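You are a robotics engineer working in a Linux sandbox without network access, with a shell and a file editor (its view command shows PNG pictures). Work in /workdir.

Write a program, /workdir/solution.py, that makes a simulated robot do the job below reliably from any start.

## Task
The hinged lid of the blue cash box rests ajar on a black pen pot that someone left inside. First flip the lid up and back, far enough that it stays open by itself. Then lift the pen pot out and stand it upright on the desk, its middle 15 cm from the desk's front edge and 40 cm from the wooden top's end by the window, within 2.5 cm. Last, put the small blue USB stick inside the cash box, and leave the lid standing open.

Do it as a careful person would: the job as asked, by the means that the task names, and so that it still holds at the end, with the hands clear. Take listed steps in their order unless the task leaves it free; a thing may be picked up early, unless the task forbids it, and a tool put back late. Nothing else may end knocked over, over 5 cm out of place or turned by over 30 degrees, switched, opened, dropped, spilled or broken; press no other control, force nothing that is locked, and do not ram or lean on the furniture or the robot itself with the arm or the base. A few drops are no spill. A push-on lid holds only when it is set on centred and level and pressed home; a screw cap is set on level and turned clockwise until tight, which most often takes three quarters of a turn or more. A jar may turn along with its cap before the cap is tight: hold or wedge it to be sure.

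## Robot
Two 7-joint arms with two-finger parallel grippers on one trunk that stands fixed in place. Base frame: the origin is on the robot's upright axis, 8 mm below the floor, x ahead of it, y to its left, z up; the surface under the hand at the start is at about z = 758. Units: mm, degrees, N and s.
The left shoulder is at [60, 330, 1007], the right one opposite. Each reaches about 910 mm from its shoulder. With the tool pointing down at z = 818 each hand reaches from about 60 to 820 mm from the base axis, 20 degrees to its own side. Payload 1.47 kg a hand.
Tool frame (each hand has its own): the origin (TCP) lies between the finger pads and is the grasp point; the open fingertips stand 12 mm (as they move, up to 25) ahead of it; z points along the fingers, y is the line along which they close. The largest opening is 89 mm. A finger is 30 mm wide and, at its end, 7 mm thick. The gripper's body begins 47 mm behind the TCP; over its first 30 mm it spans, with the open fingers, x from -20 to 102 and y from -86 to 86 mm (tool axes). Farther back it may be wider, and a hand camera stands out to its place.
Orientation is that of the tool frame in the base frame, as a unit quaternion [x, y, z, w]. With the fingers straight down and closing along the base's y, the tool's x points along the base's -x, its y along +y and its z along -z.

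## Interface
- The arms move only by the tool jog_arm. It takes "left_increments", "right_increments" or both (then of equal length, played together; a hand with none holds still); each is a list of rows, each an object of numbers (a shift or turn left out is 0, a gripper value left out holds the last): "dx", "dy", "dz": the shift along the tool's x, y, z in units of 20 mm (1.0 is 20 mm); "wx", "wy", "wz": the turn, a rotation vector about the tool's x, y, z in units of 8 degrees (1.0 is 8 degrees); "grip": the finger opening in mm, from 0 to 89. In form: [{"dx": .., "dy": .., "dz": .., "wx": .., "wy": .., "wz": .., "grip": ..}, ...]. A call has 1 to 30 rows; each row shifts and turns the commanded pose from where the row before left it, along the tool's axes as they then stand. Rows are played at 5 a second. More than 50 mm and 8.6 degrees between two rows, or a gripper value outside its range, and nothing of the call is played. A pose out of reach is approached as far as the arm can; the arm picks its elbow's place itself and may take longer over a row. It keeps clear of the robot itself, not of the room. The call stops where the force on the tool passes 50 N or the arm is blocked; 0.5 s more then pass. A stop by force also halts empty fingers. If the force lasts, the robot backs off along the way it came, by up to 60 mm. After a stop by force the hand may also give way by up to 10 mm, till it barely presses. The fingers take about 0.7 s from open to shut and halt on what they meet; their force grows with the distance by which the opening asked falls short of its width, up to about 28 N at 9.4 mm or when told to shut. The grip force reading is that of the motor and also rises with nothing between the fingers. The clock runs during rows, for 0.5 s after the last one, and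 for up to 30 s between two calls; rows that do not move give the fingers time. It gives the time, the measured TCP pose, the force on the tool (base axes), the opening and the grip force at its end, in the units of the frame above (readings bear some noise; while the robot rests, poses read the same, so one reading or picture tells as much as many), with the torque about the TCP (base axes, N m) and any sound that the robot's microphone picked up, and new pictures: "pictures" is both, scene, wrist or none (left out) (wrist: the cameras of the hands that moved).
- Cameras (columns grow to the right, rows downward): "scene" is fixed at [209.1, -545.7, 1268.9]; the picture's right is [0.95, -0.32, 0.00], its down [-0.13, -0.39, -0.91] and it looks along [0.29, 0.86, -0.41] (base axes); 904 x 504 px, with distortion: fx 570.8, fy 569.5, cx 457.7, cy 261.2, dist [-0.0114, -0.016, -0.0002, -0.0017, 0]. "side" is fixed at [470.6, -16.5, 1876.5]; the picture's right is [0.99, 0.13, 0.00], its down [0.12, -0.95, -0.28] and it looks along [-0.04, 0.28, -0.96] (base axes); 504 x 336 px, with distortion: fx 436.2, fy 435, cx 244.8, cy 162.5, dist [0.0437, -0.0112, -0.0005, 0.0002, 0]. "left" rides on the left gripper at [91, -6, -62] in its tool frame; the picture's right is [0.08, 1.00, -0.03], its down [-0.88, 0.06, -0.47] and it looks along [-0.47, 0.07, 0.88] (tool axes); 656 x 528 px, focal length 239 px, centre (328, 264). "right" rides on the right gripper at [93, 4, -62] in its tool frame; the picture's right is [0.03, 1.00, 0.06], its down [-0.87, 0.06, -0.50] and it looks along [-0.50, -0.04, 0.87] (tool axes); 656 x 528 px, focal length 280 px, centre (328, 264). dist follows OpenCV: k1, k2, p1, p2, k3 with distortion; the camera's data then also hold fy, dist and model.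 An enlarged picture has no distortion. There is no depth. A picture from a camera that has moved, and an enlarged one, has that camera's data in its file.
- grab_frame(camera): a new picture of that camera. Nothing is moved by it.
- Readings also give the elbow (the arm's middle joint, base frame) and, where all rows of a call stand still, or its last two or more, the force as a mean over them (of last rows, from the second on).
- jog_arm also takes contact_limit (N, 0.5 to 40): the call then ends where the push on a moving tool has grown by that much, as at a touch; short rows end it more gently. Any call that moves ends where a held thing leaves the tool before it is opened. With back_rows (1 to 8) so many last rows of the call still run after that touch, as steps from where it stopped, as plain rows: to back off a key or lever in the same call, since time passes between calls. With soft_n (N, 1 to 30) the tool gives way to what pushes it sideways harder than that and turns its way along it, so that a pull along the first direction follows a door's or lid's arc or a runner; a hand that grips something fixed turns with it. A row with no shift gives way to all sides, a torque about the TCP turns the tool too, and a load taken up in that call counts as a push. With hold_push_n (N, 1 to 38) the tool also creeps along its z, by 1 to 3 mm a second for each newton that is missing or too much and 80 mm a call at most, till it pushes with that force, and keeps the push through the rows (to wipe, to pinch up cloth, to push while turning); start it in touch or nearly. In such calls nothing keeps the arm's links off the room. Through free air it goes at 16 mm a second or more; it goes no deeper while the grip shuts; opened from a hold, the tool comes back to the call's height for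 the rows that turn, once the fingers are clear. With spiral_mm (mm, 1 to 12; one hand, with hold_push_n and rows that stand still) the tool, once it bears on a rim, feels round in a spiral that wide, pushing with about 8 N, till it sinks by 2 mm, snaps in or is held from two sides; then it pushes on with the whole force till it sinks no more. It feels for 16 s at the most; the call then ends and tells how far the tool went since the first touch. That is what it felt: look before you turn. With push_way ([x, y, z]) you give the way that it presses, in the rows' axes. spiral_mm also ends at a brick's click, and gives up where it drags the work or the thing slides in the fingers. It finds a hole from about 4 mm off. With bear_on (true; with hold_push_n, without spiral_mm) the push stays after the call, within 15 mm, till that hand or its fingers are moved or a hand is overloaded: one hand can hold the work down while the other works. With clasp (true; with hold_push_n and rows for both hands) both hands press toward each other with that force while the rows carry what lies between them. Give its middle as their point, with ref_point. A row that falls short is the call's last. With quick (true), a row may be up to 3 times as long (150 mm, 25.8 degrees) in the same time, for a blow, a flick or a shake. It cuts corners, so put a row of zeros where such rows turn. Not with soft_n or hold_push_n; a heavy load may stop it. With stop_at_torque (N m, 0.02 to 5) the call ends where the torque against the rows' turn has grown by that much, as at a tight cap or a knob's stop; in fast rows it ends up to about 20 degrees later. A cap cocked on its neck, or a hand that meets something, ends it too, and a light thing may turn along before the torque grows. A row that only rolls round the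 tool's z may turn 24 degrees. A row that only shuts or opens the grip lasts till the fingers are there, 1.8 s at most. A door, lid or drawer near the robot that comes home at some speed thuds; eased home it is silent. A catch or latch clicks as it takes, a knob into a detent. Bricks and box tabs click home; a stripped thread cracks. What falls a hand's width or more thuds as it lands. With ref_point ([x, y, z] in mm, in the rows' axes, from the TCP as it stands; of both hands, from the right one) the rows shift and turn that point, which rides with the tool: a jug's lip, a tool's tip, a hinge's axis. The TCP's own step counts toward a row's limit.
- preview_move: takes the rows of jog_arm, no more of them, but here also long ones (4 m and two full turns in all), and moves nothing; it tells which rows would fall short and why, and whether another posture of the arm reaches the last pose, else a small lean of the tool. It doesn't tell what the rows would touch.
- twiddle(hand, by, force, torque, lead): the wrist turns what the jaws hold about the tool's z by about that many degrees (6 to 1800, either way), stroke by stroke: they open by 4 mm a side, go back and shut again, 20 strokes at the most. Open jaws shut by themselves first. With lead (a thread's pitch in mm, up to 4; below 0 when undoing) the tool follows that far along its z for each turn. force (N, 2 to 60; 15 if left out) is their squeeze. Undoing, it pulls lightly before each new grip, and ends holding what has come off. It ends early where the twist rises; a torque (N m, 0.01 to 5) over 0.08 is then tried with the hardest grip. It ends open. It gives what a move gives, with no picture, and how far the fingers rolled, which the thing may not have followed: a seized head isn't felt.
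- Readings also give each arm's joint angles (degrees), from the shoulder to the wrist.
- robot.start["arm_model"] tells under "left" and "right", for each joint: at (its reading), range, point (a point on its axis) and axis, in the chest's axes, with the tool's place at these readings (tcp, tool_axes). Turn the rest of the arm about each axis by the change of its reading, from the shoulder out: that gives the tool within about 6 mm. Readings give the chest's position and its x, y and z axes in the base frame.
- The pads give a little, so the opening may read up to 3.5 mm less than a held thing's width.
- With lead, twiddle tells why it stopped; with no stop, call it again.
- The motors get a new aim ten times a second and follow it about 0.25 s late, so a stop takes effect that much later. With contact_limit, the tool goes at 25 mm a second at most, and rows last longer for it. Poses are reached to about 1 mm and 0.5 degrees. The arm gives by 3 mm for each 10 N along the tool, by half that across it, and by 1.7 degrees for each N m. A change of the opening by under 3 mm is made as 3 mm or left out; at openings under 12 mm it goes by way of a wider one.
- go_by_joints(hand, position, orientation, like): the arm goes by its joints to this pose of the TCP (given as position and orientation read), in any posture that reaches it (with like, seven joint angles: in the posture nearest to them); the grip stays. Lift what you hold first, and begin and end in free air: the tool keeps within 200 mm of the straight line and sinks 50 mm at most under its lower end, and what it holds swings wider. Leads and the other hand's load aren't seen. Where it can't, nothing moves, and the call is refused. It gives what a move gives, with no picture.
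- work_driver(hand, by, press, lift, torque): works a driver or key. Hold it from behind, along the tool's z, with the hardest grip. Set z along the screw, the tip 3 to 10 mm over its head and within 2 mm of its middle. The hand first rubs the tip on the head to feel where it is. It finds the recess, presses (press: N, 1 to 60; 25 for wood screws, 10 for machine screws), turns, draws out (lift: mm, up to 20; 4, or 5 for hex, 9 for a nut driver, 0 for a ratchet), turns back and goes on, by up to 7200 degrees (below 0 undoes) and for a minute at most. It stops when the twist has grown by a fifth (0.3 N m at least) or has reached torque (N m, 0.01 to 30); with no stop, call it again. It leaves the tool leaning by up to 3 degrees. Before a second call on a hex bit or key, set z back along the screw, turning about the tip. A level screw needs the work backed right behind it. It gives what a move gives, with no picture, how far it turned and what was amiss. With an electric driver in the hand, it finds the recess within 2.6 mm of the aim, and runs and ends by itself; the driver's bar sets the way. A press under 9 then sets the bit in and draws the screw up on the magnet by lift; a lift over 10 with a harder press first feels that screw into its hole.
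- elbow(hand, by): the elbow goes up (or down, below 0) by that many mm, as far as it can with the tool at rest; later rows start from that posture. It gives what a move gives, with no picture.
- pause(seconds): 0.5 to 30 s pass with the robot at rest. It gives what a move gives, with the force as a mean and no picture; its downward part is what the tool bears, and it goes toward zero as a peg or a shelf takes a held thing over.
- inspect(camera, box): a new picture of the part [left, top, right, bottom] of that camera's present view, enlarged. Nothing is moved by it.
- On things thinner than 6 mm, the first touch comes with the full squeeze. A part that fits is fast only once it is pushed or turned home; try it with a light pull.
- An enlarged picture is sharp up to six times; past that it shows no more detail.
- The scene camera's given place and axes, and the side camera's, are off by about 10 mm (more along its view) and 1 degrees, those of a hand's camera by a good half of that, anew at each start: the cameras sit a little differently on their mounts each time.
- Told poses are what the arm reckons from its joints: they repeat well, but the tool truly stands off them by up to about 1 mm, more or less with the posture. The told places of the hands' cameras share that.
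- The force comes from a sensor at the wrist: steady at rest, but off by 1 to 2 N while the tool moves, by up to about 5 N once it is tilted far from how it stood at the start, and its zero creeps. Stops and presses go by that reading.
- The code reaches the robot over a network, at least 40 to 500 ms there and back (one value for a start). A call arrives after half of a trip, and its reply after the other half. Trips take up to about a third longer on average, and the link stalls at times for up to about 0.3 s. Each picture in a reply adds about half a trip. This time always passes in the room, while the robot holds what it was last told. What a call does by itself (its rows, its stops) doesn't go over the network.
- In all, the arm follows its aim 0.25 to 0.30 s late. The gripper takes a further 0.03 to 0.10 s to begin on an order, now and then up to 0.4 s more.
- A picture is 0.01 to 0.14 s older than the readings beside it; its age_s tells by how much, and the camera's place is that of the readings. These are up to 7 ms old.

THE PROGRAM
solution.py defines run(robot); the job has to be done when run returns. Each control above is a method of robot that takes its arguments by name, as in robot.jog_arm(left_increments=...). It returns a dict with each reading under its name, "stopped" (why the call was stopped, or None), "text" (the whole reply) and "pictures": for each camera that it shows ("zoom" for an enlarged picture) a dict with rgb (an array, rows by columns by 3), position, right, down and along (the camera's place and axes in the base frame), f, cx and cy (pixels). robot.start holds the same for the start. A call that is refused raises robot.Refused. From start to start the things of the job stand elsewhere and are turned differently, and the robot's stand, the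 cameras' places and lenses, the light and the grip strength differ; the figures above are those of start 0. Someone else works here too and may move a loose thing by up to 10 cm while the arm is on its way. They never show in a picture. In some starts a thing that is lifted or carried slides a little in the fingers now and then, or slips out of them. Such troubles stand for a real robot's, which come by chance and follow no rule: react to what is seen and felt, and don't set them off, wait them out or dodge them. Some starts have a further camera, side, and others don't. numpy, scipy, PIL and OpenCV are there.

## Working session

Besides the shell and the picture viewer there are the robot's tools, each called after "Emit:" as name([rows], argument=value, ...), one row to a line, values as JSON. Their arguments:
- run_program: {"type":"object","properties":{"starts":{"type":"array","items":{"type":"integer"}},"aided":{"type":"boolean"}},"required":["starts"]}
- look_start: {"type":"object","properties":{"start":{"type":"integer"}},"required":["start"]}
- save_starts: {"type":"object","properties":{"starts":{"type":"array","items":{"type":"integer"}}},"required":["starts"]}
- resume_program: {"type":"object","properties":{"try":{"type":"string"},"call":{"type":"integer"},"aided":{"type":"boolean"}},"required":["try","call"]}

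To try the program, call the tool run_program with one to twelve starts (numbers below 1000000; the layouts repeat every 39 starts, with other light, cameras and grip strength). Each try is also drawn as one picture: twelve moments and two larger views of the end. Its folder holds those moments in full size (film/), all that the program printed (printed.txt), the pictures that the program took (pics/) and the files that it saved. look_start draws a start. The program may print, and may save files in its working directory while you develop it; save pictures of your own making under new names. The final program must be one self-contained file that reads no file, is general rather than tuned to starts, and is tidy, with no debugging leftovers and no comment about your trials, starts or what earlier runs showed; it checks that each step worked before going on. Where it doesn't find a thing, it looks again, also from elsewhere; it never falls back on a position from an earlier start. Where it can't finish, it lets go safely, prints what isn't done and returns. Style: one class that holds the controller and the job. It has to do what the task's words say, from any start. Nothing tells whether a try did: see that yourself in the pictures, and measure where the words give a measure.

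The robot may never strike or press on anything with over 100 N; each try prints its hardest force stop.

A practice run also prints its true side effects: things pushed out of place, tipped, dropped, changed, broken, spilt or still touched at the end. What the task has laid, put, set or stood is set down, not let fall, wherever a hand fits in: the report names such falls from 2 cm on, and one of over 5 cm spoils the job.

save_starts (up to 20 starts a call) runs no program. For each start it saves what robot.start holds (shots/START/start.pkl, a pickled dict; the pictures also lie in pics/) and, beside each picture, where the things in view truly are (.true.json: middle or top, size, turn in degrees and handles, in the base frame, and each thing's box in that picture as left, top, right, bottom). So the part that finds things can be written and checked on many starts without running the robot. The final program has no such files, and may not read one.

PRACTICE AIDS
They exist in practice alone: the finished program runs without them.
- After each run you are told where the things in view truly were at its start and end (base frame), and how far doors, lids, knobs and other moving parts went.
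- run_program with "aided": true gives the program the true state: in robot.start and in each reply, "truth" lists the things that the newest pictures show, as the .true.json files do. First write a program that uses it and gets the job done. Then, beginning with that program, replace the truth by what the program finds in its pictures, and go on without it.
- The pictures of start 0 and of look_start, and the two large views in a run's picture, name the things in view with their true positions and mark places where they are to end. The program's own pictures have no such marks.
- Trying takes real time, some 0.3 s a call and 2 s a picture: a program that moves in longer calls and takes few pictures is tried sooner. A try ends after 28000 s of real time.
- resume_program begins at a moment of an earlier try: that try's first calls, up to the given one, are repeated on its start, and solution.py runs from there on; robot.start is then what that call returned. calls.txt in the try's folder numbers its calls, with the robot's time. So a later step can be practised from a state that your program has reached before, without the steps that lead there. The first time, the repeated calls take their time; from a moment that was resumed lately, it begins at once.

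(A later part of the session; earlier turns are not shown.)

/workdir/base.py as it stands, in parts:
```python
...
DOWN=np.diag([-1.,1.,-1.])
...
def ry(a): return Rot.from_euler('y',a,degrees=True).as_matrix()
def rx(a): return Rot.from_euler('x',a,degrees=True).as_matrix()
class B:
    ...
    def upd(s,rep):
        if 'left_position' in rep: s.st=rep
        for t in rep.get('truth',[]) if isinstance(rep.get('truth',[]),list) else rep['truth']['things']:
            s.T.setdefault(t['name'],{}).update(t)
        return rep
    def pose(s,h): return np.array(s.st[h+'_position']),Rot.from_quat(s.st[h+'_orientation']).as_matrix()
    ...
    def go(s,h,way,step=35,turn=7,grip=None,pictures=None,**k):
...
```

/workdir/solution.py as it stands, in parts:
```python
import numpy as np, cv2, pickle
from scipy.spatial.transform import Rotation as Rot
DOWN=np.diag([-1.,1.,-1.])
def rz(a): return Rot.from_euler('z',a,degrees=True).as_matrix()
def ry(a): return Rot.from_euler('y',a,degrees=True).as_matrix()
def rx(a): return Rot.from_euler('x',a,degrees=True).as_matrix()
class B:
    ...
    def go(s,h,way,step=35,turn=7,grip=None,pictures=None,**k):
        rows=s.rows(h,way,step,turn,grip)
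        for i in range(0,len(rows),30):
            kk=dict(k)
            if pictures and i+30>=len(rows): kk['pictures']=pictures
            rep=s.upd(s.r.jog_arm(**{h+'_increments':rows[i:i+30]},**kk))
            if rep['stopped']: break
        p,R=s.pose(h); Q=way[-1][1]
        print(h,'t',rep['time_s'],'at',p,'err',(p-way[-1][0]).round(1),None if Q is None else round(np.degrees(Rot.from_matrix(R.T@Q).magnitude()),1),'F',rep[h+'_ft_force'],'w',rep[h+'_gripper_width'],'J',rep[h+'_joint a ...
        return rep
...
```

View /workdir/viz/t.png

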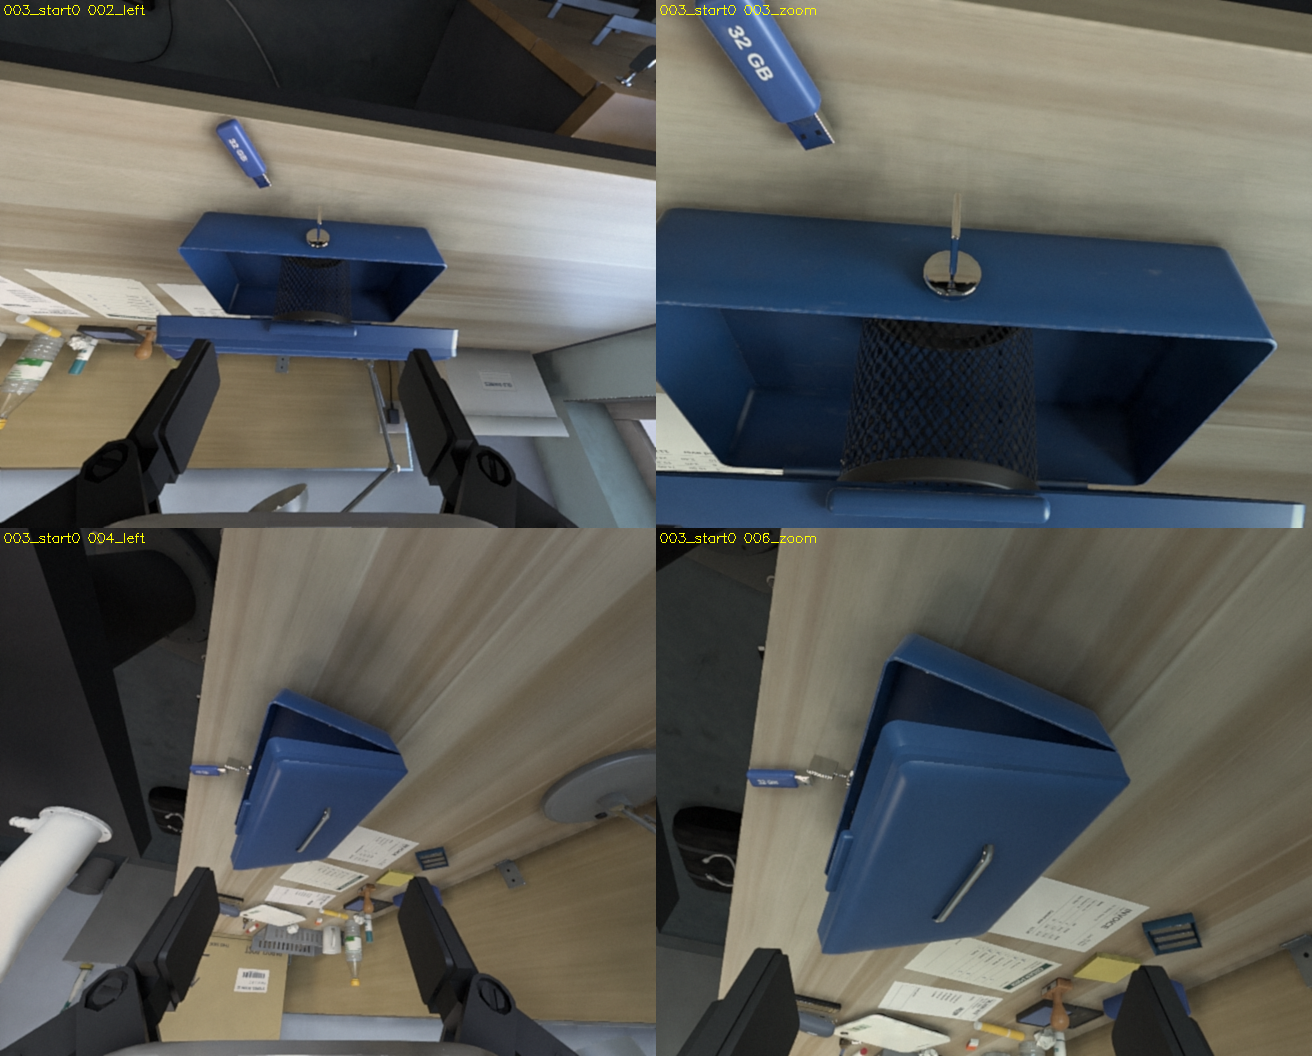

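```bash
cd /workdir; cat > util.py <<'E'
import json,glob,pickle,numpy as np,cv2
from scipy.spatial.transform import Rotation as Rot
def rz(a): return Rot.from_euler('z',a,degrees=True).as_matrix()
def truth(s):
    T={}
    for f in glob.glob(f'shots/{s%39}/pics/*.true.json'):
        for t in json.load(open(f))['things']:
            if t['name']=='cash box' and 'top' in t: continue
            T[t['name']]=t
    a=T['cash box lid']; h=np.array(a['handles'][0]); p=np.array(a['pivot']); k=np.array(T['cash box key']['handles'][0])
    T['yaw']=np.degrees(np.arctan2(p[1]-k[1],p[0]-k[0]))
    d=T['left desk end']; T['dyaw']=d['yaw']+90; T['z']=d['top'][2]
    T['goal']=np.array(d['top'])+rz(T['dyaw'])@[-120,-146,0]
    return T
def start(s): return pickle.load(open(f'shots/{s}/start.pkl','rb'))
def load(f):
    d=json.load(open(f[:-4]+'.json')); d={k:(np.array(v) if isinstance(v,list) else v) for k,v in d.items()}; d['rgb']=cv2.imread(f)[:,:,::-1].copy(); return d
def ray(p,u,v): 
    d=p['right']*(u-p['cx'])/p['f']+p['down']*(v-p['cy'])/p['f']+p['along']; return d/np.linalg.norm(d)
def tri(obs):
    A=0;b=0
    for p,u,v in obs:
        d=ray(p,u,v); M=np.eye(3)-np.outer(d,d); A=A+M; b=b+M@p['position']
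    return np.linalg.solve(A,b)
def proj(p,X):
    X=np.atleast_2d(X)-p['position']; z=X@p['along']; return np.c_[X@p['right']/z*p['f']+p['cx'],X@p['down']/z*p['f']+p['cy']]
E
python3 - <<'E'
from util import *
np.set_printoptions(suppress=True,precision=2,linewidth=200)
A={}
for s in range(40):
    d=start(s); T=truth(s)
    for h in('left','right'):
        R=Rot.from_quat(d[h+'_orientation']).as_matrix(); p=d['pictures'][h]
        A.setdefault(h,[]).append(np.r_[d[h+'_position'],d[h+'_orientation'],R.T@(p['position']-d[h+'_position']),R.T@p['along'],p['f'],p['rgb'].shape[:2]])
        A.setdefault(h+'J',[]).append(d[h+'_joint angles'])
    D=rz(T['dyaw']); corner=T['goal']+D@[-150,400,0]
    A.setdefault('goal',[]).append(np.r_[T['goal'],T['dyaw'],corner])
    A.setdefault('pivot',[]).append(np.r_[T['cash box lid']['pivot'],T['yaw'],D.T@(T['cash box lid']['pivot']-corner),T['yaw']-T['dyaw']])
    A.setdefault('usb',[]).append(np.r_[D.T@(T['usb stick']['centre']-corner),rz(T['yaw']).T@(np.array(T['usb stick']['centre'])-T['cash box lid']['pivot'])])
    A.setdefault('pot',[]).append(rz(T['yaw']).T@(np.array(T['pen pot']['centre'])-T['cash box lid']['pivot']))
for k,v in A.items(): v=np.array(v); print(k,'\n',v.min(0),'\n',v.max(0))
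def indesk(s,cam):
    p=dict(start(s)['pictures'][cam]); T=truth(s); D=rz(T['dyaw']); c=T['goal']+D@[-150,400,0]
    p['position']=D.T@(p['position']-c)
    for k in('right','down','along'): p[k]=D.T@p[k]
    return p
for o in ([(indesk(6,'scene'),617,118),(indesk(6,'left'),270,478)],[(indesk(1,'scene'),718,156),(indesk(10,'scene'),356,70)],[(indesk(0,'scene'),830,158),(indesk(10,'scene'),356,70)]):
    print('lamp rim centre',tri(o), [proj(p,tri(o))-(u,v) for p,u,v in o])
E
```

```text
left 
 [ 316.6    32.8  1077.7    -0.      1.     -0.     -0.     83.2    -5.62  -62.1    -0.59   -0.07    0.81  227.5   528.    656.  ] 
 [ 490.1   329.9  1213.6     0.      1.      0.      0.     95.      7.42  -55.7    -0.44    0.07    0.9   284.6   528.    656.  ]
leftJ 
 [  16.4  -41.3  -54.4   85.6  -32.9   80.4 -149.5] 
 [  83.3    5.8   15.7  118.9    2.6  107.8 -133.6]
right 
 [ 302.   -295.3  1100.2    -0.      1.     -0.     -0.     84.29   -5.    -61.8    -0.59   -0.05    0.81  226.7   528.    656.  ] 
 [ 399.9   -15.1  1207.7     0.      1.      0.      0.     97.29    7.38  -55.2    -0.44    0.07    0.9   285.4   528.    656.  ]
rightJ 
 [  34.6  -48.9  -44.2   83.3  -31.2   86.4 -145.9] 
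 [  85.3   -2.     4.8  124.1    1.1  108.3 -132.8]
goal 
 [341.48 185.73 741.    -6.   163.94 592.67 741.  ] 
 [527.73 423.98 759.     7.   413.16 812.55 759.  ]
pivot 
 [ 463.   -107.    795.    -14.61  241.18 -712.93   54.    -10.89] 
 [ 597.    148.    814.     14.32  261.64 -678.35   55.      7.44]
usb 
 [   17.21 -1192.31     4.    -243.76  -494.92   -51.  ] 
 [ 242.96 -775.94    5.     14.14  -59.15  -49.  ]
pot 
 [-125.72   -0.67   -5.  ] 
 [-112.36    0.86    3.  ]
lamp rim centre [ 580.57 -730.76  350.23] [array([[-1.71,  4.35]]), array([[-1.2 ,  6.47]])]
lamp rim centre [ 624.47 -706.08  324.01] [array([[ 0.82, -1.45]]), array([[0.32, 0.95]])]
lamp rim centre [ 619.34 -701.71  326.27] [array([[ 1.22, -1.88]]), array([[0.29, 1.01]])]
```

```bash
cd /workdir; cat base.py > solution.py; cat >> solution.py <<'E'
def tip(w): return np.sqrt(55**2-(w/2-9)**2)-30
def run(robot):
    b=B(robot); views=[]
    def keep(rep,tag,hs):
        for h in hs:
            p=dict(rep['pictures'][h]); p['tool']=b.pose(h); p['hand']=h; p['tag']=tag; p['width']=rep[h+'_gripper_width']; p['truth']={k:dict(v) for k,v in b.T.items()}
            p['png']=cv2.imencode('.png',p.pop('rgb'))[1]; views.append(p)
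        pickle.dump(views,open('views.pkl','wb'))
    keep(robot.start,'start',['left','right'])
    lid=b.T['cash box lid']; piv=np.array(lid['pivot']); k=np.array(lid['handles'][0]); yaw=np.degrees(np.arctan2(piv[1]-k[1],piv[0]-k[0])); Y=rz(yaw)
    d=b.T['left desk end']; z0=d['top'][2]; goal=np.array(d['top'])+rz(d['yaw']+90)@[-120,-146,0]
    W=lambda x,y,z: piv+Y@np.array([x,y,z])
    C=W(-85,0,-54)
    def shot(h,p,R,tag,via=[]): keep(b.go(h,via+[(p,R)],pictures='wrist',turn=8.4),tag,[h])
    b.go('left',[(C+[-40,330,340],rz(40)@DOWN)])
    shot('right',C+[-60,-160,280],rz(-15)@DOWN,'r1')
    shot('right',C+[0,-260,230],ry(-15)@rz(-30)@DOWN,'r2')
    shot('right',C+[40,-300,280],rz(-90)@DOWN,'r3')
    shot('right',C+[40,-330,280],ry(-22)@rz(-165)@DOWN,'r4')
    shot('right',C+[-30,-400,300],rx(15)@rz(-40)@DOWN,'r5')
    shot('left',C+[-20,480,280],rz(90)@DOWN,'l1')
    shot('left',C+[0,100,280],ry(-22)@rz(180)@DOWN,'l2')
    shot('left',C+[0,0,300],rx(-22)@rz(90)@DOWN,'l3')
    shot('left',C+[-20,40,280],rz(10)@DOWN,'l4')
    shot('left',C+[-130,40,200],ry(-20)@rz(10)@DOWN,'l5')
    th0=lid['now']
    def fork(th,w,gap,depth):
        phi=np.interp(th,[th0,105],[35,82]); a,f=np.radians([th,phi])
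        z=np.array([np.cos(f),0,-np.sin(f)]); m=np.array([np.sin(f),0,np.cos(f)])
        p=np.array([-169*np.cos(a),80,169*np.sin(a)])+m*(w/2-gap)+z*(depth-tip(w))
        return W(*p),Y@ry(phi-90)@rz(90)@DOWN
    b.go('left',[(W(-250,80,150),fork(th0,60,10,-40)[1]),fork(th0,60,10,-40)],grip=60)
    keep(b.go('left',[fork(th0,60,10,20)],contact_limit=5,pictures='wrist'),'in',['left'])
    last=th0
    for th in (40,65,75,80,85,90,95,100,103):
        keep(b.go('left',[fork(t,42,0,20) for t in np.linspace(last,th,int((th-last)/3)+2)[1:]],grip=42,pictures='both'),'lid%d'%th,['left']); last=th
        print(th,'LID',b.T['cash box lid']['now'],b.T['cash box lid']['pivot'],[l for l in b.st['text'].split('\n') if 'ound' in l or 'heard' in l])
    p,R=b.pose('left')
    b.go('left',[(p,R)],grip=70)
    b.go('left',[(p-R[:,2]*50,R)])
    pot=b.T['pen pot']; c=np.array(pot['centre']); top=pot['foot_top_z'][1]; r=pot['size'][0]/2
    shot('left',np.r_[c[:2],top]+[0,40,170],rz(90)@DOWN,'p1')
    shot('left',np.r_[c[:2],top]+[-90,0,110],rz(10)@DOWN,'p2')
    R=Y@rz(90)@DOWN; off=Y@[-(r-1),0,0]
    shot('left',np.r_[c[:2],top+70]+off,R,'p3')
    pot=b.T['pen pot']; c=np.array(pot['centre'])
    b.go('left',[(np.r_[c[:2],top+35]+off,R)],grip=36)
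    keep(b.go('left',[(np.r_[c[:2],top-10]+off,R)],contact_limit=6,pictures='wrist'),'p4',['left'])
    p,_=b.pose('left'); b.upd(robot.jog_arm(left_increments=[{'grip':0},{}])); print(b.st['left_gripper_width'],b.st['left_finger_force'],b.st['left_ft_force'])
    keep(b.go('left',[(p+[0,0,70],R)],step=15,pictures='both'),'p5',['left']); print(b.T['pen pot'])
    g=np.r_[goal[:2],p[2]-4]+off
    keep(b.go('left',[(g+[0,0,74],R),(g+[0,0,12],R)],step=20,pictures='both'),'p6',['left']); print(b.T['pen pot'])
    b.go('left',[(g+[0,0,-6],R)],step=2,contact_limit=4); print(b.st['text'])
    b.upd(robot.jog_arm(left_increments=[{'grip':30},{}]))
    shot('left',g+[0,0,90],R,'p7'); print(b.T['pen pot'],goal)
    shot('left',g+[-40,30,200],rz(30)@DOWN,'p8')
    u=b.T['usb stick']
    for hgt,tag in((160,'u1'),(80,'u2')):
        c=np.array(u['centre']); a=-((-u['yaw']-40)%180+40); R=rz(a)@DOWN
        keep(b.go('right',[(c+[0,0,hgt+50],rz((a-40)/2 if tag=='u1' else a)@DOWN),(c+[0,0,hgt],R)],grip=45,pictures='wrist'),tag,['right'])
    c=np.array(u['centre'])
    b.go('right',[(np.r_[c[:2],z0+35],R)],step=15)
    b.go('right',[(np.r_[c[:2],z0+15],R)],step=2,contact_limit=3); print('touch',b.pose('right')[0][2]-z0,tip(45))
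    b.go('right',[(np.r_[c[:2],z0+26.5],R)])
    b.upd(robot.jog_arm(right_increments=[{'grip':0},{}])); print(b.st['right_gripper_width'],b.st['right_finger_force'],b.st['right_ft_force'])
    keep(b.go('right',[(np.r_[c[:2],z0+110],R)],step=15,pictures='wrist'),'u3',['right'])
    R=Y@rz(-45)@DOWN
    keep(b.go('right',[(W(-200,-200,56),Y@rz(-90)@DOWN),(W(-100,-20,56),R)],step=20,pictures='wrist'),'u4',['right'])
    b.go('right',[(W(-100,-20,-12),R)],step=15)
    b.go('right',[(W(-100,-20,-35),R)],step=2,contact_limit=3); print('touch',b.pose('right')[0][2]-z0)
    b.upd(robot.jog_arm(right_increments=[{'grip':40},{}]))
    shot('right',W(-100,-20,100),R,'u5')
    shot('right',W(-130,-100,250),R,'u6')
E
cp solution.py aided1.py
```

```text
(no output)
```

Emit:
run_program(starts=[1,8], aided=true)

```text
start 1: the program ran to its end; ended at 104 s after 49 calls; force stops 0; side effects: pen pot was dragged, not carried; picture: runs/004_start1/film.png
truly, at the start (base frame, mm): cash box lid middle [467.0, -88.0, 853.0], turned to 19.8 degrees (shut 0.0, open 105.0); pen pot middle [424.0, -85.0, 803.0], turned -94.0 degrees; left desk end top [570.0, 364.0, 748.0], turned -91.0 degrees; usb stick middle [437.0, -316.0, 752.0], turned -91.0 degrees; cash box top [457.0, -87.0, 751.0], turned -94.0 degrees; cash box key middle [352.0, -80.0, 780.0], turned to 0.0 degrees (shut 0.0, open 90.0); cash box middle [457.0, -87.0, 774.0], turned -94.0 degrees
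truly, at the end (base frame, mm): cash box lid middle [589.0, -95.0, 882.0], turned to 105.0 degrees (shut 0.0, open 105.0); pen pot middle [486.0, -164.0, 803.0], turned -155.0 degrees; left desk end top [570.0, 364.0, 748.0], turned -91.0 degrees; usb stick middle [443.0, -108.0, 756.0], turned -49.0 degrees; cash box top [459.0, -88.0, 751.0], turned -93.0 degrees; cash box key middle [354.0, -83.0, 780.0], turned to 0.0 degrees (shut 0.0, open 90.0); cash box middle [459.0, -88.0, 774.0], turned -93.0 degrees; invoice bottom sheet middle [671.0, -257.0, 748.0], its own corners [[562.0, -190.0, 748.0], [571.0, -338.0, 748.0], [781.0, -325.0, 748.0], [771.0, -177.0, 748.0]], 100% lying open; invoice top sheet middle [674.0, -253.0, 748.0], its own corners [[567.0, -183.0, 748.0], [572.0, -331.0, 748.0], [782.0, -324.0, 748.0], [777.0, -176.0, 748.0]], 100% lying open
truly, parts that move: cash box lid turns from 0 (shut) to 105 (open) degrees: 19.8 at the start, 19.8 to 105 on the way, 105 at the end; cash box key turns from 0 (shut) to 90 (open) degrees: 0 at the start, 0 to 0 on the way, 0 at the end; grey stapler lever turns from 0 (shut) to 10 (open) degrees: -0 at the start, -0 to -0 on the way, -0 at the end; grey stapler release button slides from 0 (shut) to 3 (open) mm: -0 at the start, -0 to -0 on the way, -0 at the end; drawer key turns from 0 (shut) to 90 (open) degrees: 0 at the start, 0 to 0 on the way, 0 at the end; top drawer slides from 0 (shut) to 350 (open) mm: 0 at the start, 0 to 0 on the way, 0 at the end
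8 223.3 931.8] err [-0.3  0.4  0.9] 0.3 F [-0.2, -0.2, 0.1] w 30.0 J [-96.5, 38.3, 121.1, 139.5, -35.0, 67.0, -47.5] None None
{'name': 'pen pot', 'centre': [477.0, -159.0, 803.0], 'size': [85.0, 85.0, 104.0], 'yaw': -94.0, 'tilt': 0, 'foot_top_z': [751.0, 855.0]} [447.47022524 220.11652528 748.        ]
left t 78.8 at [ 366.   252.3 1041. ] err [-0.1 -0.6  0.1] 0.1 F [-0.2, 0.0, 0.1] w 30.0 J [-92.8, 57.1, 134.1, 130.8, -37.4, 95.1, -96.0] None None
right t 81.6 at [ 436.8 -315.8  912.1] err [-0.2  0.2  0.1] 0.4 F [0.2, -0.1, 0.0] w 45.2 J [52.2, -20.2, -47.9, 140.0, -18.0, 55.6, -72.5] None None
right t 83.0 at [ 436.8 -316.2  832.1] err [-0.2 -0.2  0.1] 0.2 F [0.2, -0.1, -0.1] w 45.2 J [56.3, -7.2, -54.9, 146.5, -9.6, 38.0, -79.9] None None
right t 84.6 at [ 437.4 -315.2  782.3] err [ 0.4  0.8 -0.7] 0.2 F [0.3, 0.3, -0.2] w 45.2 J [60.0, 7.5, -56.1, 147.8, 13.4, 28.7, -96.5] None None
right t 86.9 at [ 438.  -316.2  771.2] err [ 1.  -0.2  8.2] 0.1 F [0.2, 0.0, 0.4] w 45.2 J [57.2, 10.7, -52.5, 147.5, 18.8, 27.2, -100.5] stopped in row 8 (right hand): the force on the tool changed by as much as was asked; the commanded pose now lies on the row's line, as far along as the tool got None
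touch 23.200000000000045 23.317445550213677
right t 87.8 at [ 436.8 -315.9  774.1] err [-0.2  0.1 -0.4] 0.2 F [0.2, 0.0, -0.5] w 45.2 J [58.1, 9.6, -53.6, 147.9, 17.1, 27.4, -99.3] None None
16.8 28.1 [0.1, 0.2, -0.3]
right t 91.2 at [ 436.4 -315.9  859. ] err [-0.6  0.1  1. ] 0.2 F [0.1, 0.2, -0.3] w 16.8 J [56.9, -13.6, -54.8, 144.8, -16.3, 44.3, -74.4] None None
right t 95.4 at [ 439.3 -102.9  857.5] err [-2.6  3.2 -0.5] 0.5 F [-5.1, 1.5, 1.4] w 16.8 J [74.4, 5.4, -43.9, 131.8, 5.4, 44.5, -104.7] None None
right t 97.2 at [ 444.7 -108.3  790.1] err [ 2.8 -2.2  0.1] 0.9 F [0.2, 0.1, -0.2] w 16.8 J [72.5, 17.0, -41.8, 133.9, 20.4, 34.4, -115.3] None None
right t 99.6 at [ 443.  -107.7  778.1] err [ 1.1 -1.6 11.1] 0.4 F [0.4, 0.0, 0.1] w 16.8 J [71.3, 18.9, -39.9, 134.0, 21.9, 33.0, -116.4] stopped in row 9 (right hand): the force on the tool changed by as much as was asked; the commanded pose now lies on the row's line, as far along as the tool got None
touch 30.100000000000023
right t 102.4 at [ 443.1 -106.2  902.7] err [ 1.2 -0.1  0.7] 0.3 F [0.1, 0.2, 0.0] w 40.2 J [76.3, -0.8, -45.9, 128.8, -0.9, 51.5, -100.0] None None
right t 104.3 at [ 407.1 -184.1 1051.2] err [ 0.6 -0.2 -0.8] 0.3 F [0.1, 0.2, -0.3] w 40.2 J [71.3, -26.8, -39.1, 122.2, -16.7, 79.9, -92.6] None None

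start 8: the program ran to its end; ended at 101 s after 49 calls; force stops 0; side effects: none; picture: runs/004_start8/film.png
truly, at the start (base frame, mm): cash box lid middle [456.0, 73.0, 837.0], turned to 10.5 degrees (shut 0.0, open 105.0); pen pot middle [418.0, 70.0, 794.0], turned -85.0 degrees; left desk end top [560.0, 513.0, 745.0], turned -89.0 degrees; usb stick middle [353.0, -310.0, 749.0], turned 8.0 degrees; cash box top [453.0, 73.0, 749.0], turned -84.0 degrees; cash box key middle [348.0, 63.0, 778.0], turned to 0.0 degrees (shut 0.0, open 90.0)
truly, at the end (base frame, mm): cash box lid middle [583.0, 85.0, 879.0], turned to 105.0 degrees (shut 0.0, open 105.0); pen pot middle [441.0, 364.0, 790.0], turned -86.0 degrees; left desk end top [560.0, 513.0, 745.0], turned -89.0 degrees; usb stick middle [444.0, 51.0, 753.0], turned 140.0 degrees; cash box top [453.0, 73.0, 749.0], turned -85.0 degrees; cash box key middle [348.0, 63.0, 778.0], turned to 0.0 degrees (shut 0.0, open 90.0); cash box middle [453.0, 73.0, 771.0], turned -85.0 degrees; invoice bottom sheet middle [679.0, -105.0, 745.0], its own corners [[567.0, -40.0, 745.0], [580.0, -188.0, 745.0], [790.0, -169.0, 745.0], [777.0, -22.0, 745.0]], 100% lying open; invoice top sheet middle [682.0, -101.0, 745.0], its own corners [[572.0, -33.0, 745.0], [581.0, -181.0, 745.0], [791.0, -168.0, 745.0], [782.0, -20.0, 745.0]], 100% lying open
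truly, parts that move: cash box lid turns from 0 (shut) to 105 (open) degrees: 10.5 at the start, 10.5 to 105 on the way, 105 at the end; cash box key turns from 0 (shut) to 90 (open) degrees: 0 at the start, 0 to 0 on the way, 0 at the end; grey stapler release button slides from 0 (shut) to 3 (open) mm: -0 at the start, -0 to -0 on the way, -0 at the end; grey stapler lever turns from 0 (shut) to 10 (open) degrees: -0 at the start, -0 to -0 on the way, -0 at the end; drawer key turns from 0 (shut) to 90 (open) degrees: 0 at the start, 0 to 0 on the way, 0 at the end; top drawer slides from 0 (shut) to 350 (open) mm: 0 at the start, 0 to 0 on the way, 0 at the end
 far along as the tool got
left t 71.8 at [406.1 362.1 915.8] err [0.4 0.7 0.6] 0.5 F [-0.4, -0.3, 0.3] w 30.0 J [41.2, -28.2, -44.2, 145.2, -22.5, 57.7, -71.5] None None
{'name': 'pen pot', 'centre': [441.0, 364.0, 790.0], 'size': [76.0, 76.0, 91.0], 'yaw': -86.0, 'tilt': 0, 'foot_top_z': [745.0, 835.0]} [442.56632792 364.92794773 745.        ]
left t 74.0 at [ 366.3  390.2 1024.9] err [ 0.6 -1.2 -0.3] 0.1 F [-0.3, 0.0, 0.3] w 30.0 J [49.3, -49.5, -42.4, 135.0, -30.8, 86.4, -129.2] None None
right t 78.7 at [ 352.5 -310.   908.9] err [-0.5  0.  -0.1] 0.2 F [0.2, 0.1, -0.2] w 44.8 J [-0.2, -31.9, 3.9, 156.0, 2.6, 55.9, -6.1] None None
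right t 79.9 at [ 353.5 -310.2  828.3] err [ 0.5 -0.2 -0.7] 0.5 F [0.7, 0.1, -0.5] w 44.8 J [-0.2, -20.0, 4.5, 162.4, 2.4, 37.8, -6.2] None None
right t 81.4 at [ 352.1 -309.4  780.2] err [-0.9  0.6  0.2] 0.1 F [0.1, 0.0, -0.2] w 44.8 J [-0.4, -9.9, 4.9, 164.9, 2.1, 24.9, -5.4] None None
right t 83.8 at [ 353.9 -310.1  768.1] err [ 0.9 -0.1  8.1] 0.1 F [0.1, 0.1, -0.3] w 44.8 J [-0.7, -6.5, 4.9, 164.7, 1.7, 21.6, -5.2] stopped in row 9 (right hand): the force on the tool changed by as much as was asked; the commanded pose now lies on the row's line, as far along as the tool got None
touch 23.100000000000023 23.317445550213677
right t 84.6 at [ 352.7 -310.4  771.5] err [-0.3 -0.4  0. ] 0.3 F [0.1, 0.1, -0.3] w 44.8 J [-0.6, -7.6, 4.8, 164.9, 1.8, 22.5, -5.4] None None
17.9 25.3 [0.4, 0.2, -0.4]
right t 87.8 at [ 352.9 -309.4  855. ] err [-0.1  0.6  0. ] 0.2 F [0.3, 0.0, -0.6] w 17.9 J [0.0, -24.9, 4.3, 160.9, 2.5, 44.1, -5.7] None None
right t 93.2 at [439.6  52.2 853.8] err [-1.7  0.5 -1.2] 0.3 F [0.2, 0.0, -0.6] w 17.9 J [32.0, 21.0, 14.5, 109.9, -6.7, 49.9, -90.9] None None
right t 94.8 at [441.3  50.8 787.4] err [-0.  -0.9  0.4] 0.2 F [0.4, -0.1, -0.3] w 17.9 J [32.4, 27.9, 13.3, 112.0, -9.4, 41.0, -89.2] None None
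right t 97.1 at [442.6  52.  775.6] err [ 1.3  0.3 11.6] 0.4 F [0.5, 0.1, -0.1] w 17.9 J [32.7, 29.6, 13.0, 111.6, -9.9, 39.8, -88.4] stopped in row 8 (right hand): the force on the tool changed by as much as was asked; the commanded pose now lies on the row's line, as far along as the tool got None
touch 30.600000000000023
right t 99.7 at [440.4  52.  898.8] err [-0.9  0.3 -0.2] 0.2 F [0.3, -0.2, -0.6] w 40.0 J [30.5, 17.6, 16.2, 106.7, -6.1, 56.5, -91.1] None None
right t 101.4 at [ 419.3  -30.8 1048.9] err [ 0.3  0.  -0.1] 0.1 F [0.1, 0.2, -0.7] w 40.0 J [24.7, -2.5, 14.8, 106.2, 0.5, 76.2, -101.1] None None
```

```bash
cd /workdir; grep -v '^left_\|^right_\|^chest' runs/004_start1/printed.txt | sed 's/ None None//; s/  */ /g' | cut -c1-190 | sed -n 1,48p; cat > vt.py <<'E'
import sys,pickle,cv2,numpy as np
cols=int(sys.argv[1]); sc=float(sys.argv[2]); ims=[]
for a in sys.argv[3:]:
    if '/' in a: V=pickle.load(open(a+'/views.pkl','rb')); continue
    for v in V:
        if v['tag']==a:
            im=cv2.resize(cv2.imdecode(v['png'],1)[:,:,::-1].copy(),None,fx=sc,fy=sc,interpolation=cv2.INTER_AREA); cv2.putText(im,a,(3,14),0,0.5,(0,255,255),1); ims.append(im)
while len(ims)%cols: ims.append(ims[0]*0)
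cv2.imwrite('viz/t.png',np.vstack([np.hstack(ims[i:i+cols]) for i in range(0,len(ims),cols)]))
E
python3 vt.py 4 0.6 runs/004_start1 l1 l2 l3 l5 in lid75 p1 p2 p3 p4 p5 u6 runs/004_start8 in p4 p6 p7
```

```text
left t 1.9 at [ 418.2 242.9 1087.1] err [ 0. 0.1 -0.9] 0.2 F [0.1, 0.0, 0.5] w 88.9 J [6.5, -21.3, 5.7, 118.2, 2.2, 83.0, -128.6]
right t 3.6 at [ 398. -246.5 1028.1] err [-0.2 0.7 0.1] 0.5 F [0.1, 0.3, 0.2] w 88.9 J [56.3, -31.3, -33.8, 130.3, -17.3, 77.5, -134.4]
right t 5.2 at [ 458.6 -347.6 978.2] err [ 0.4 -0.4 0.2] 0.6 F [0.1, -0.4, -0.4] w 88.9 J [45.5, -34.8, -43.5, 142.4, -30.6, 52.1, -129.3]
right t 7.6 at [ 497.7 -387.2 1028. ] err [-0.5 0. 0. ] 0.5 F [0.2, -0.2, 0.1] w 88.9 J [40.5, -10.6, -44.2, 114.9, -8.1, 72.7, -90.7]
right t 10.4 at [ 497.7 -417.1 1028.3] err [-0.5 0.1 0.3] 0.2 F [0.0, 0.1, 0.0] w 88.9 J [21.3, -25.3, -30.8, 135.3, -12.7, 45.6, -17.2]
right t 14.2 at [ 428.2 -486.6 1047.7] err [ 0. 0.6 -0.3] 0.4 F [0.2, 0.1, -0.1] w 88.9 J [59.0, -43.3, -66.1, 113.1, -23.7, 87.6, -138.8]
left t 16.3 at [ 437.5 393.2 1029. ] err [-0.7 0.4 1. ] 0.2 F [0.1, 0.5, 0.1] w 88.9 J [-7.5, -18.7, -1.8, 125.6, -0.6, 72.9, -98.9]
left t 19.3 at [ 458.7 12.2 1027.4] err [ 0.5 -0.6 -0.6] 0.4 F [-0.6, -0.7, 0.2] w 88.9 J [-21.9, -12.7, 61.8, 119.2, -3.9, 50.4, 43.0]
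left t 22.3 at [ 457.5 -87.6 1048.2] err [-0.7 -0.4 0.2] 0.4 F [-0.3, 0.4, -0.1] w 88.9 J [-5.2, 10.8, 50.2, 100.7, 8.7, 57.1, -50.6]
left t 25.2 at [ 437.4 -47.4 1027.3] err [-0.8 -0.2 -0.7] 0.4 F [-0.1, -0.3, -0.4] w 88.9 J [-5.4, 18.5, 59.2, 93.4, -16.0, 77.2, -114.1]
left t 27.0 at [328.5 -46.8 948.1] err [0.3 0.4 0.1] 0.4 F [-0.5, -0.3, 0.2] w 88.9 J [-6.3, -15.6, 64.7, 131.5, -4.5, 45.0, -108.2]
left t 30.6 at [ 3.507e+02 -7.000e-01 9.111e+02] err [-0.8 -1. 0.6] 0.4 F [-1.1, -0.6, 0.5] w 60.1 J [-16.8, -57.5, 90.2, 155.5, 29.6, 8.7, -39.8]
left t 33.7 at [401.4 -2.9 876.3] err [0.8 0.2 0.2] 0.4 F [-1.0, -0.9, 0.2] w 60.1 J [-35.9, -52.5, 101.8, 151.6, 27.3, -4.0, -40.0]
left t 35.9 at [431.4 -5.5 927.8] err [-0.5 -0.3 -0. ] 0.5 F [-2.6, -0.4, -0.2] w 42.5 J [-35.6, -40.3, 87.7, 143.9, 21.3, 10.7, -52.5]
40 LID 39.8 [543.0, -93.0, 802.0] []
left t 38.6 at [493.4 -9.8 968.7] err [-0.1 -0.4 -0.2] 0.3 F [-0.9, -0.4, -0.2] w 42.1 J [-53.3, -27.3, 91.2, 124.3, 16.2, 31.4, -62.3]
65 LID 64.9 [543.0, -93.0, 802.0] []
left t 40.3 at [522.8 -11.4 977.1] err [ 0.5 0. -0.2] 0.4 F [-0.7, -0.4, 0.3] w 42.1 J [-69.1, -25.2, 102.3, 114.1, 17.2, 40.3, -66.2]
75 LID 75.1 [543.0, -93.0, 802.0] []
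left t 41.6 at [537. -12.2 979.5] err [-0.3 0.2 -0.1] 0.3 F [1.3, -1.1, -1.1] w 42.1 J [-76.5, -26.4, 107.4, 109.1, 19.2, 44.4, -68.6]
80 LID 85.9 [543.0, -93.0, 802.0] []
left t 42.8 at [553.2 -12.9 981.3] err [0.8 0.6 0.6] 0.2 F [0.6, 0.0, 1.5] w 42.1 J [-84.8, -28.7, 112.5, 102.5, 22.0, 50.2, -71.4]
85 LID 95.7 [543.0, -93.0, 802.0] []
left t 44.1 at [567.3 -14.9 979.6] err [-0.2 -0.4 -0.8] 0.1 F [1.0, -0.2, 1.3] w 42.5 J [-91.7, -31.5, 116.4, 96.6, 24.8, 55.0, -73.6]
90 LID 101.3 [543.0, -93.0, 802.0] []
left t 45.4 at [582.5 -16.1 979. ] err [-0.2 -0.6 0.2] 0.4 F [-0.7, -0.4, 0.5] w 42.1 J [-98.9, -34.6, 120.1, 89.6, 27.7, 60.7, -75.8]
95 LID 105.0 [543.0, -93.0, 802.0] []
left t 46.8 at [597.7 -16.4 975.8] err [ 0.1 0.1 -0.2] 0.3 F [-0.3, -0.6, 0.1] w 42.1 J [-105.3, -38.5, 122.9, 82.1, 29.7, 66.4, -76.9]
100 LID 105.0 [543.0, -93.0, 802.0] []
left t 48.0 at [606.3 -16.9 973.8] err [-0.2 0.3 0.2] 0.1 F [-0.1, -0.3, 0.1] w 42.1 J [-109.4, -40.7, 124.7, 77.3, 31.2, 69.9, -77.7]
103 LID 105.0 [543.0, -93.0, 802.0] []
left t 49.5 at [606.1 -16.9 973.6] err [-0.2 0. -0.2] 0.0 F [-0.3, -0.4, 0.1] w 69.8 J [-109.4, -40.7, 124.8, 77.4, 31.2, 69.8, -77.7]
left t 50.6 at [ 598.7 -15.6 1023.1] err [ 0.2 0.8 -0.1] 0.2 F [-0.2, -0.3, 0.0] w 69.8 J [-109.3, -38.5, 122.8, 72.3, 29.6, 76.4, -76.4]
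left t 52.7 at [ 424. -45.2 1025.5] err [ 0. -0.2 0.5] 0.4 F [-0.3, -0.1, -0.3] w 69.8 J [-77.6, -17.9, 114.3, 96.4, 17.0, 76.7, -56.3]
left t 55.5 at [334.3 -85.4 964.7] err [ 0.3 -0.4 -0.3] 0.4 F [0.0, -0.3, 0.0] w 69.8 J [-73.0, -9.1, 126.9, 110.5, 7.8, 64.4, -119.4]
left t 58.3 at [383.1 -81.1 924.8] err [ 0.5 1.1 -0.2] 0.6 F [0.5, -0.4, -0.1] w 69.8 J [-74.1, -22.8, 118.8, 108.1, 23.0, 62.3, -58.0]
left t 59.8 at [382.2 -81.7 889.8] err [-0.4 0.5 -0.2] 0.5 F [0.0, -0.4, -0.1] w 35.9 J [-75.1, -26.1, 120.8, 110.8, 25.9, 57.8, -60.2]
left t 62.4 at [383.2 -82.1 844.9] err [ 0.6 0.1 -0.1] 0.3 F [-0.1, 0.3, -0.1] w 35.9 J [-78.6, -30.6, 124.8, 112.5, 31.8, 53.3, -63.6]
0.0 21.9 [0.0, -0.3, 0.0]
left t 65.7 at [382.9 -82.6 915.1] err [-0.3 -0.5 0.2] 0.3 F [-0.1, -0.3, 0.0] w 0.0 J [-74.6, -24.0, 119.7, 108.4, 23.6, 61.4, -58.7]
{'name': 'pen pot', 'centre': [477.0, -159.0, 803.0], 'size': [85.0, 85.0, 104.0], 'yaw': -94.0, 'tilt': 0, 'foot_top_z': [751.0, 855.0]}
left t 70.6 at [405.8 223.7 853.2] err [-0.3 0.8 0.3] 0.3 F [0.0, -0.4, 0.1] w 0.0 J [-89.8, 31.5, 107.3, 145.9, -39.6, 52.1, -46.8]
{'name': 'pen pot', 'centre': [477.0, -159.0, 803.0], 'size': [85.0, 85.0, 104.0], 'yaw': -94.0, 'tilt': 0, 'foot_top_z': [751.0, 855.0]}
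left t 73.5 at [406. 223. 834.6] err [-0.1 0.1 -0.3] 0.3 F [-0.1, -0.2, 0.0] w 0.0 J [-87.5, 28.7, 103.1, 147.3, -39.7, 47.0, -46.9]
time_s: 73.5
left joints allow a turn about the tool's z of: [150.0, -240.0]
left t 76.5 at [405.8 223.3 931.8] err [-0.3 0.4 0.9] 0.3 F [-0.2, -0.2, 0.1] w 30.0 J [-96.5, 38.3, 121.1, 139.5, -35.0, 67.0, -47.5]
{'name': 'pen pot', 'centre': [477.0, -159.0, 803.0], 'size': [85.0, 85.0, 104.0], 'yaw': -94.0, 'tilt': 0, 'foot_top_z': [751.0, 855.0]} [447.47022524 220.11652528 748. ]
```

View /workdir/viz/t.png

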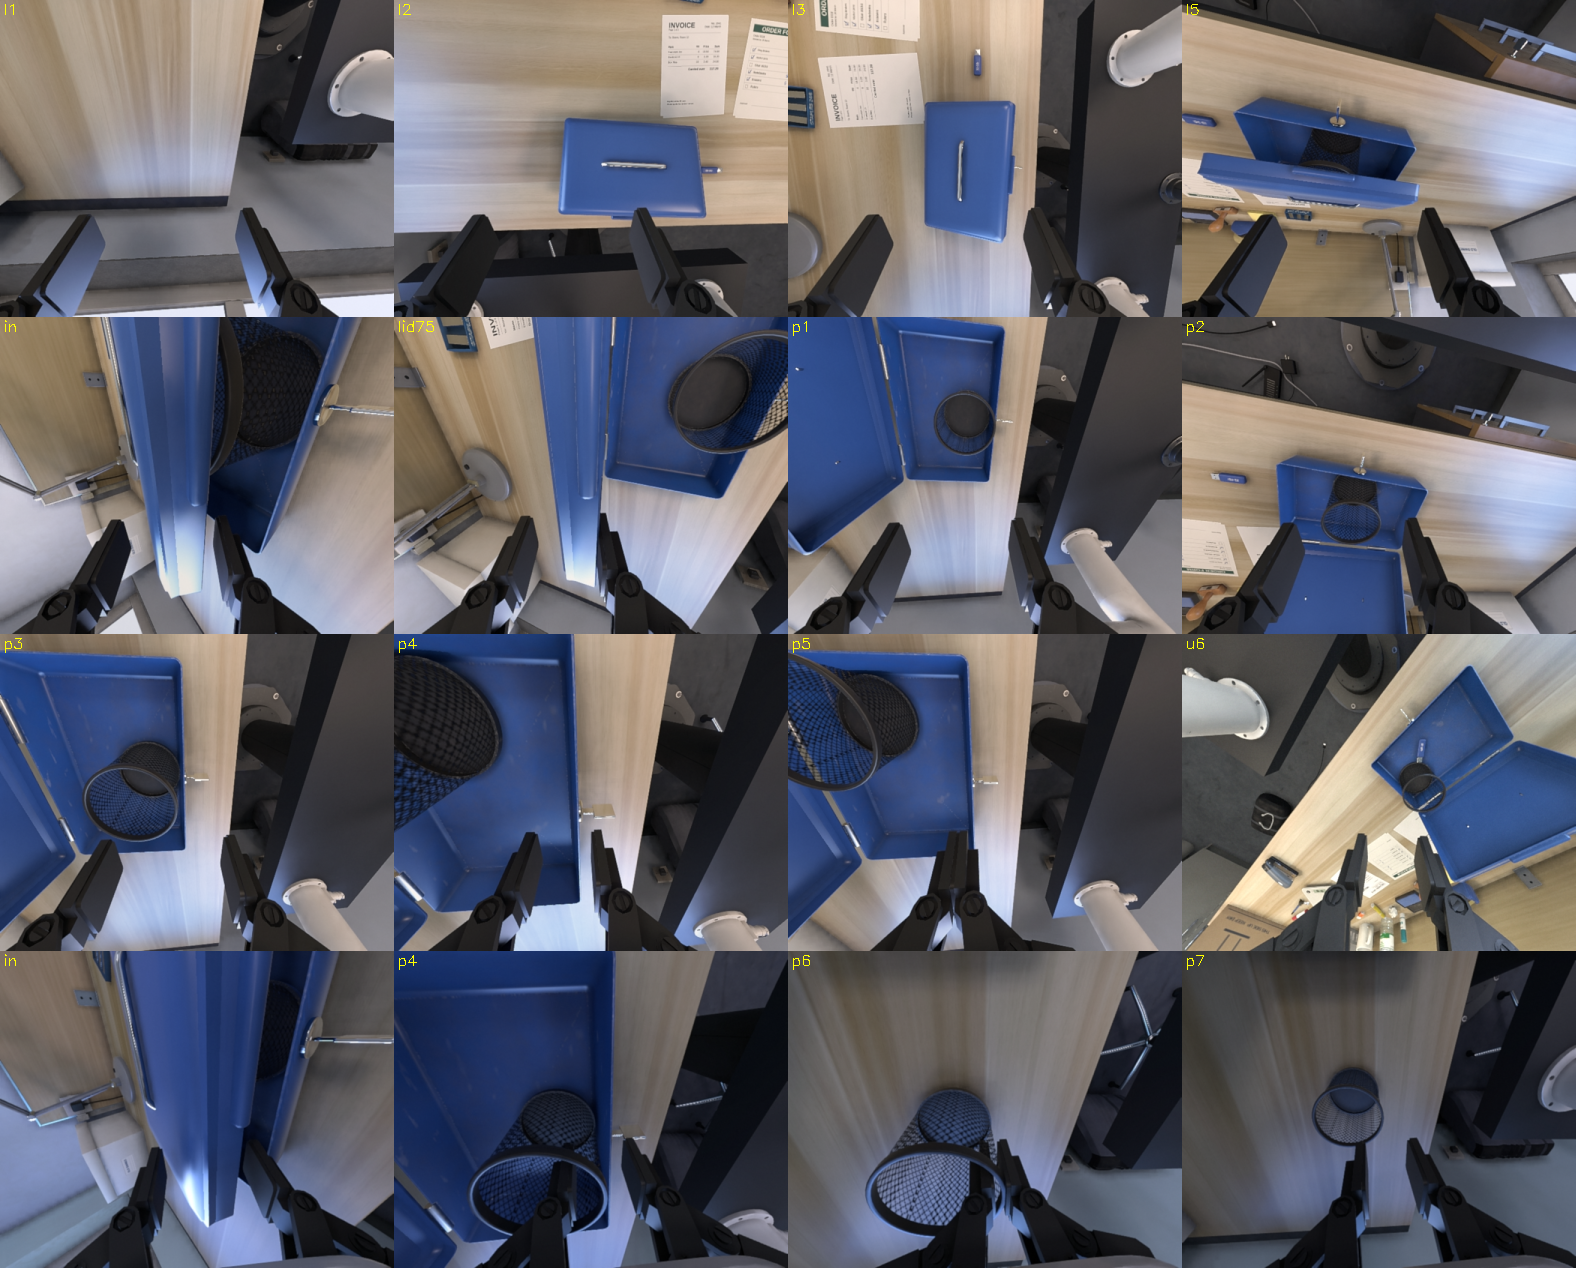

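```bash
cd /workdir; python3 - <<'E'
s=open('aided1.py').read()
s=s.replace("import numpy as np, cv2, pickle\n","import numpy as np, cv2, pickle\nimport builtins\nnp.set_printoptions(suppress=True)\nLOG=open('log.txt','w')\ndef print(*a): builtins.print(*a,file=LOG,flush=True)\n")
s=s.replace("rep['stopped'],rep.get('sound'))","'E',rep[h+'_elbow'],rep['stopped'],[(k,rep[k]) for k in rep if not k.startswith(('left','right','chest','stopped','text','time','truth','pictures'))])")
i=s.index("    b.go('left',[(W(-250,80,150)")
s=s[:i]+'''    keep(b.go('left',[(W(-250,80,150),fork(th0,60,10,-40)[1]),fork(th0,60,10,-40)],grip=60,pictures='wrist'),'pre',['left'])
    keep(b.go('left',[fork(th0,60,10,20)],contact_limit=5,pictures='wrist'),'in',['left'])
    b.go('left',[fork(t,42,0,20) for t in np.arange(th0+2,60,3)],grip=42)
    b.go('left',[fork(t,34,0,20) for t in np.arange(60,102.1,2)],grip=34)
    p,R=b.pose('left')
    b.go('left',[(p,R)],grip=89)
    b.go('left',[(p-R[:,2]*50,R)])
    pot=b.T['pen pot']; c=np.array(pot['centre']); top=pot['foot_top_z'][1]; r=pot['size'][0]/2
    shot('left',np.r_[c[:2],top]+[0,0,170],rz(15)@DOWN,'p1')
    shot('left',np.r_[c[:2],top]+[-70,0,130],rz(15)@DOWN,'p2')
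    shot('left',np.r_[c[:2],top]+[0,40,170],rz(90)@DOWN,'p2')
    R=Y@rz(90)@DOWN; off=Y@[-(r-1),0,0]
    for attempt in range(4):
        c=np.array(pot['centre']); top=pot['foot_top_z'][1]
        if pot['tilt']>20: builtins.print('POT DOWN',pot); break
        shot('left',np.r_[c[:2],top+70]+off,R,'p3')
        if np.linalg.norm(c-pot['centre'])>4: builtins.print('pot moved A',c,pot['centre']); continue
        b.go('left',[(np.r_[c[:2],top+35]+off,R)],grip=36)
        keep(b.go('left',[(np.r_[c[:2],top+32]+off,R)],grip=36,pictures='wrist'),'p3b',['left'])
        if np.linalg.norm(c-pot['centre'])>4: builtins.print('pot moved B',c,pot['centre']); continue
        keep(b.go('left',[(np.r_[c[:2],top-10]+off,R)],contact_limit=6,pictures='wrist'),'p4',['left'])
        if np.linalg.norm(c-pot['centre'])>4: builtins.print('pot moved C',c,pot['centre']); b.go('left',[(np.r_[c[:2],top+70]+off,R)]); continue
        p,_=b.pose('left'); b.upd(robot.jog_arm(left_increments=[{'grip':0},{}])); print('grip',b.st['left_gripper_width'],b.st['left_finger_force'],b.st['left_ft_force'])
        g=np.r_[goal[:2],z0+pot['size'][2]-10]+off; lost=False
        for tag,q in(('p5',p+[0,0,70]),('p5b',(p+g)/2*[1,0,0]+[0,g[1]-60,p[2]+70]),('p6',g+[0,0,12])):
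            rep=b.go('left',[(q,R)],step=20,pictures='wrist'); keep(rep,tag,['left']); print(pot)
            if rep['stopped'] or np.linalg.norm(b.pose('left')[0]-off-pot['centre']-[0,0,pot['size'][2]/2-10])>30: lost=True; builtins.print('pot lost',tag,rep['stopped']); break
        if lost:
            shot('left',b.pose('left')[0]+[0,0,150],R,'plost'); b.upd(robot.jog_arm(left_increments=[{'grip':89},{}])); builtins.print(pot); continue
        b.go('left',[(g+[0,0,-6],R)],step=2,contact_limit=4)
        b.upd(robot.jog_arm(left_increments=[{'grip':30},{}]))
        shot('left',g+[0,0,90],R,'p7'); print(b.T['pen pot'],goal)
        break
    shot('left',goal+[-60,30,280],rz(30)@DOWN,'p8')
    u=b.T['usb stick']
    for attempt in range(4):
        c=np.array(u['centre']); a=-((-u['yaw']-40)%180+40); R=rz(a)@DOWN
        if c[2]<z0-20: builtins.print('usb on floor'); break
        keep(b.go('right',[(c+[0,0,260],rz((a-40)/2)@DOWN),(c+[0,0,190],R)],grip=45,pictures='wrist'),'u1',['right'])
        if np.linalg.norm(c-u['centre'])>4: builtins.print('usb moved A',c,u['centre']); continue
        keep(b.go('right',[(c+[0,0,90],R)],pictures='wrist'),'u2',['right'])
        if np.linalg.norm(c-u['centre'])>4: builtins.print('usb moved B',c,u['centre']); continue
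        keep(b.go('right',[(np.r_[c[:2],u['foot_top_z'][0]+27],R)],contact_limit=4,pictures='wrist'),'u2b',['right'])
        if np.linalg.norm(c-u['centre'])>4: builtins.print('usb moved C',c,u['centre']); b.go('right',[(c+[0,0,90],R)]); continue
        b.upd(robot.jog_arm(right_increments=[{'grip':0},{}])); print('grip',b.st['right_gripper_width'],b.st['right_finger_force'],b.st['right_ft_force'])
        lost=False; R2=Y@rz(-60)@DOWN
        for tag,way in (('u3',[(np.r_[c[:2],z0+110],R)]),('u4',[(W(-150,-200,56),Y@rz(-90)@DOWN),(W(-100,-20,56),R2)]),('u4b',[(W(-100,-20,-12),R2)])):
            rep=b.go('right',way,step=20,pictures='wrist'); keep(rep,tag,['right']); print(u)
            if rep['stopped'] or rep['right_gripper_width']<5: lost=True; builtins.print('usb lost',tag,rep['stopped']); break
        if lost:
            shot('right',b.pose('right')[0]+[0,0,150],b.pose('right')[1],'ulost'); builtins.print(u); continue
        b.go('right',[(W(-100,-20,-35),R2)],step=2,contact_limit=3); print('touch',b.pose('right')[0][2]-z0)
        b.upd(robot.jog_arm(right_increments=[{'grip':40},{}]))
        shot('right',W(-100,-20,100),R2,'u5')
        shot('right',W(-130,-100,250),R2,'u6')
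        break
'''
open('solution.py','w').write(s); open('aided2.py','w').write(s)
E
```

```text
(no output)
```

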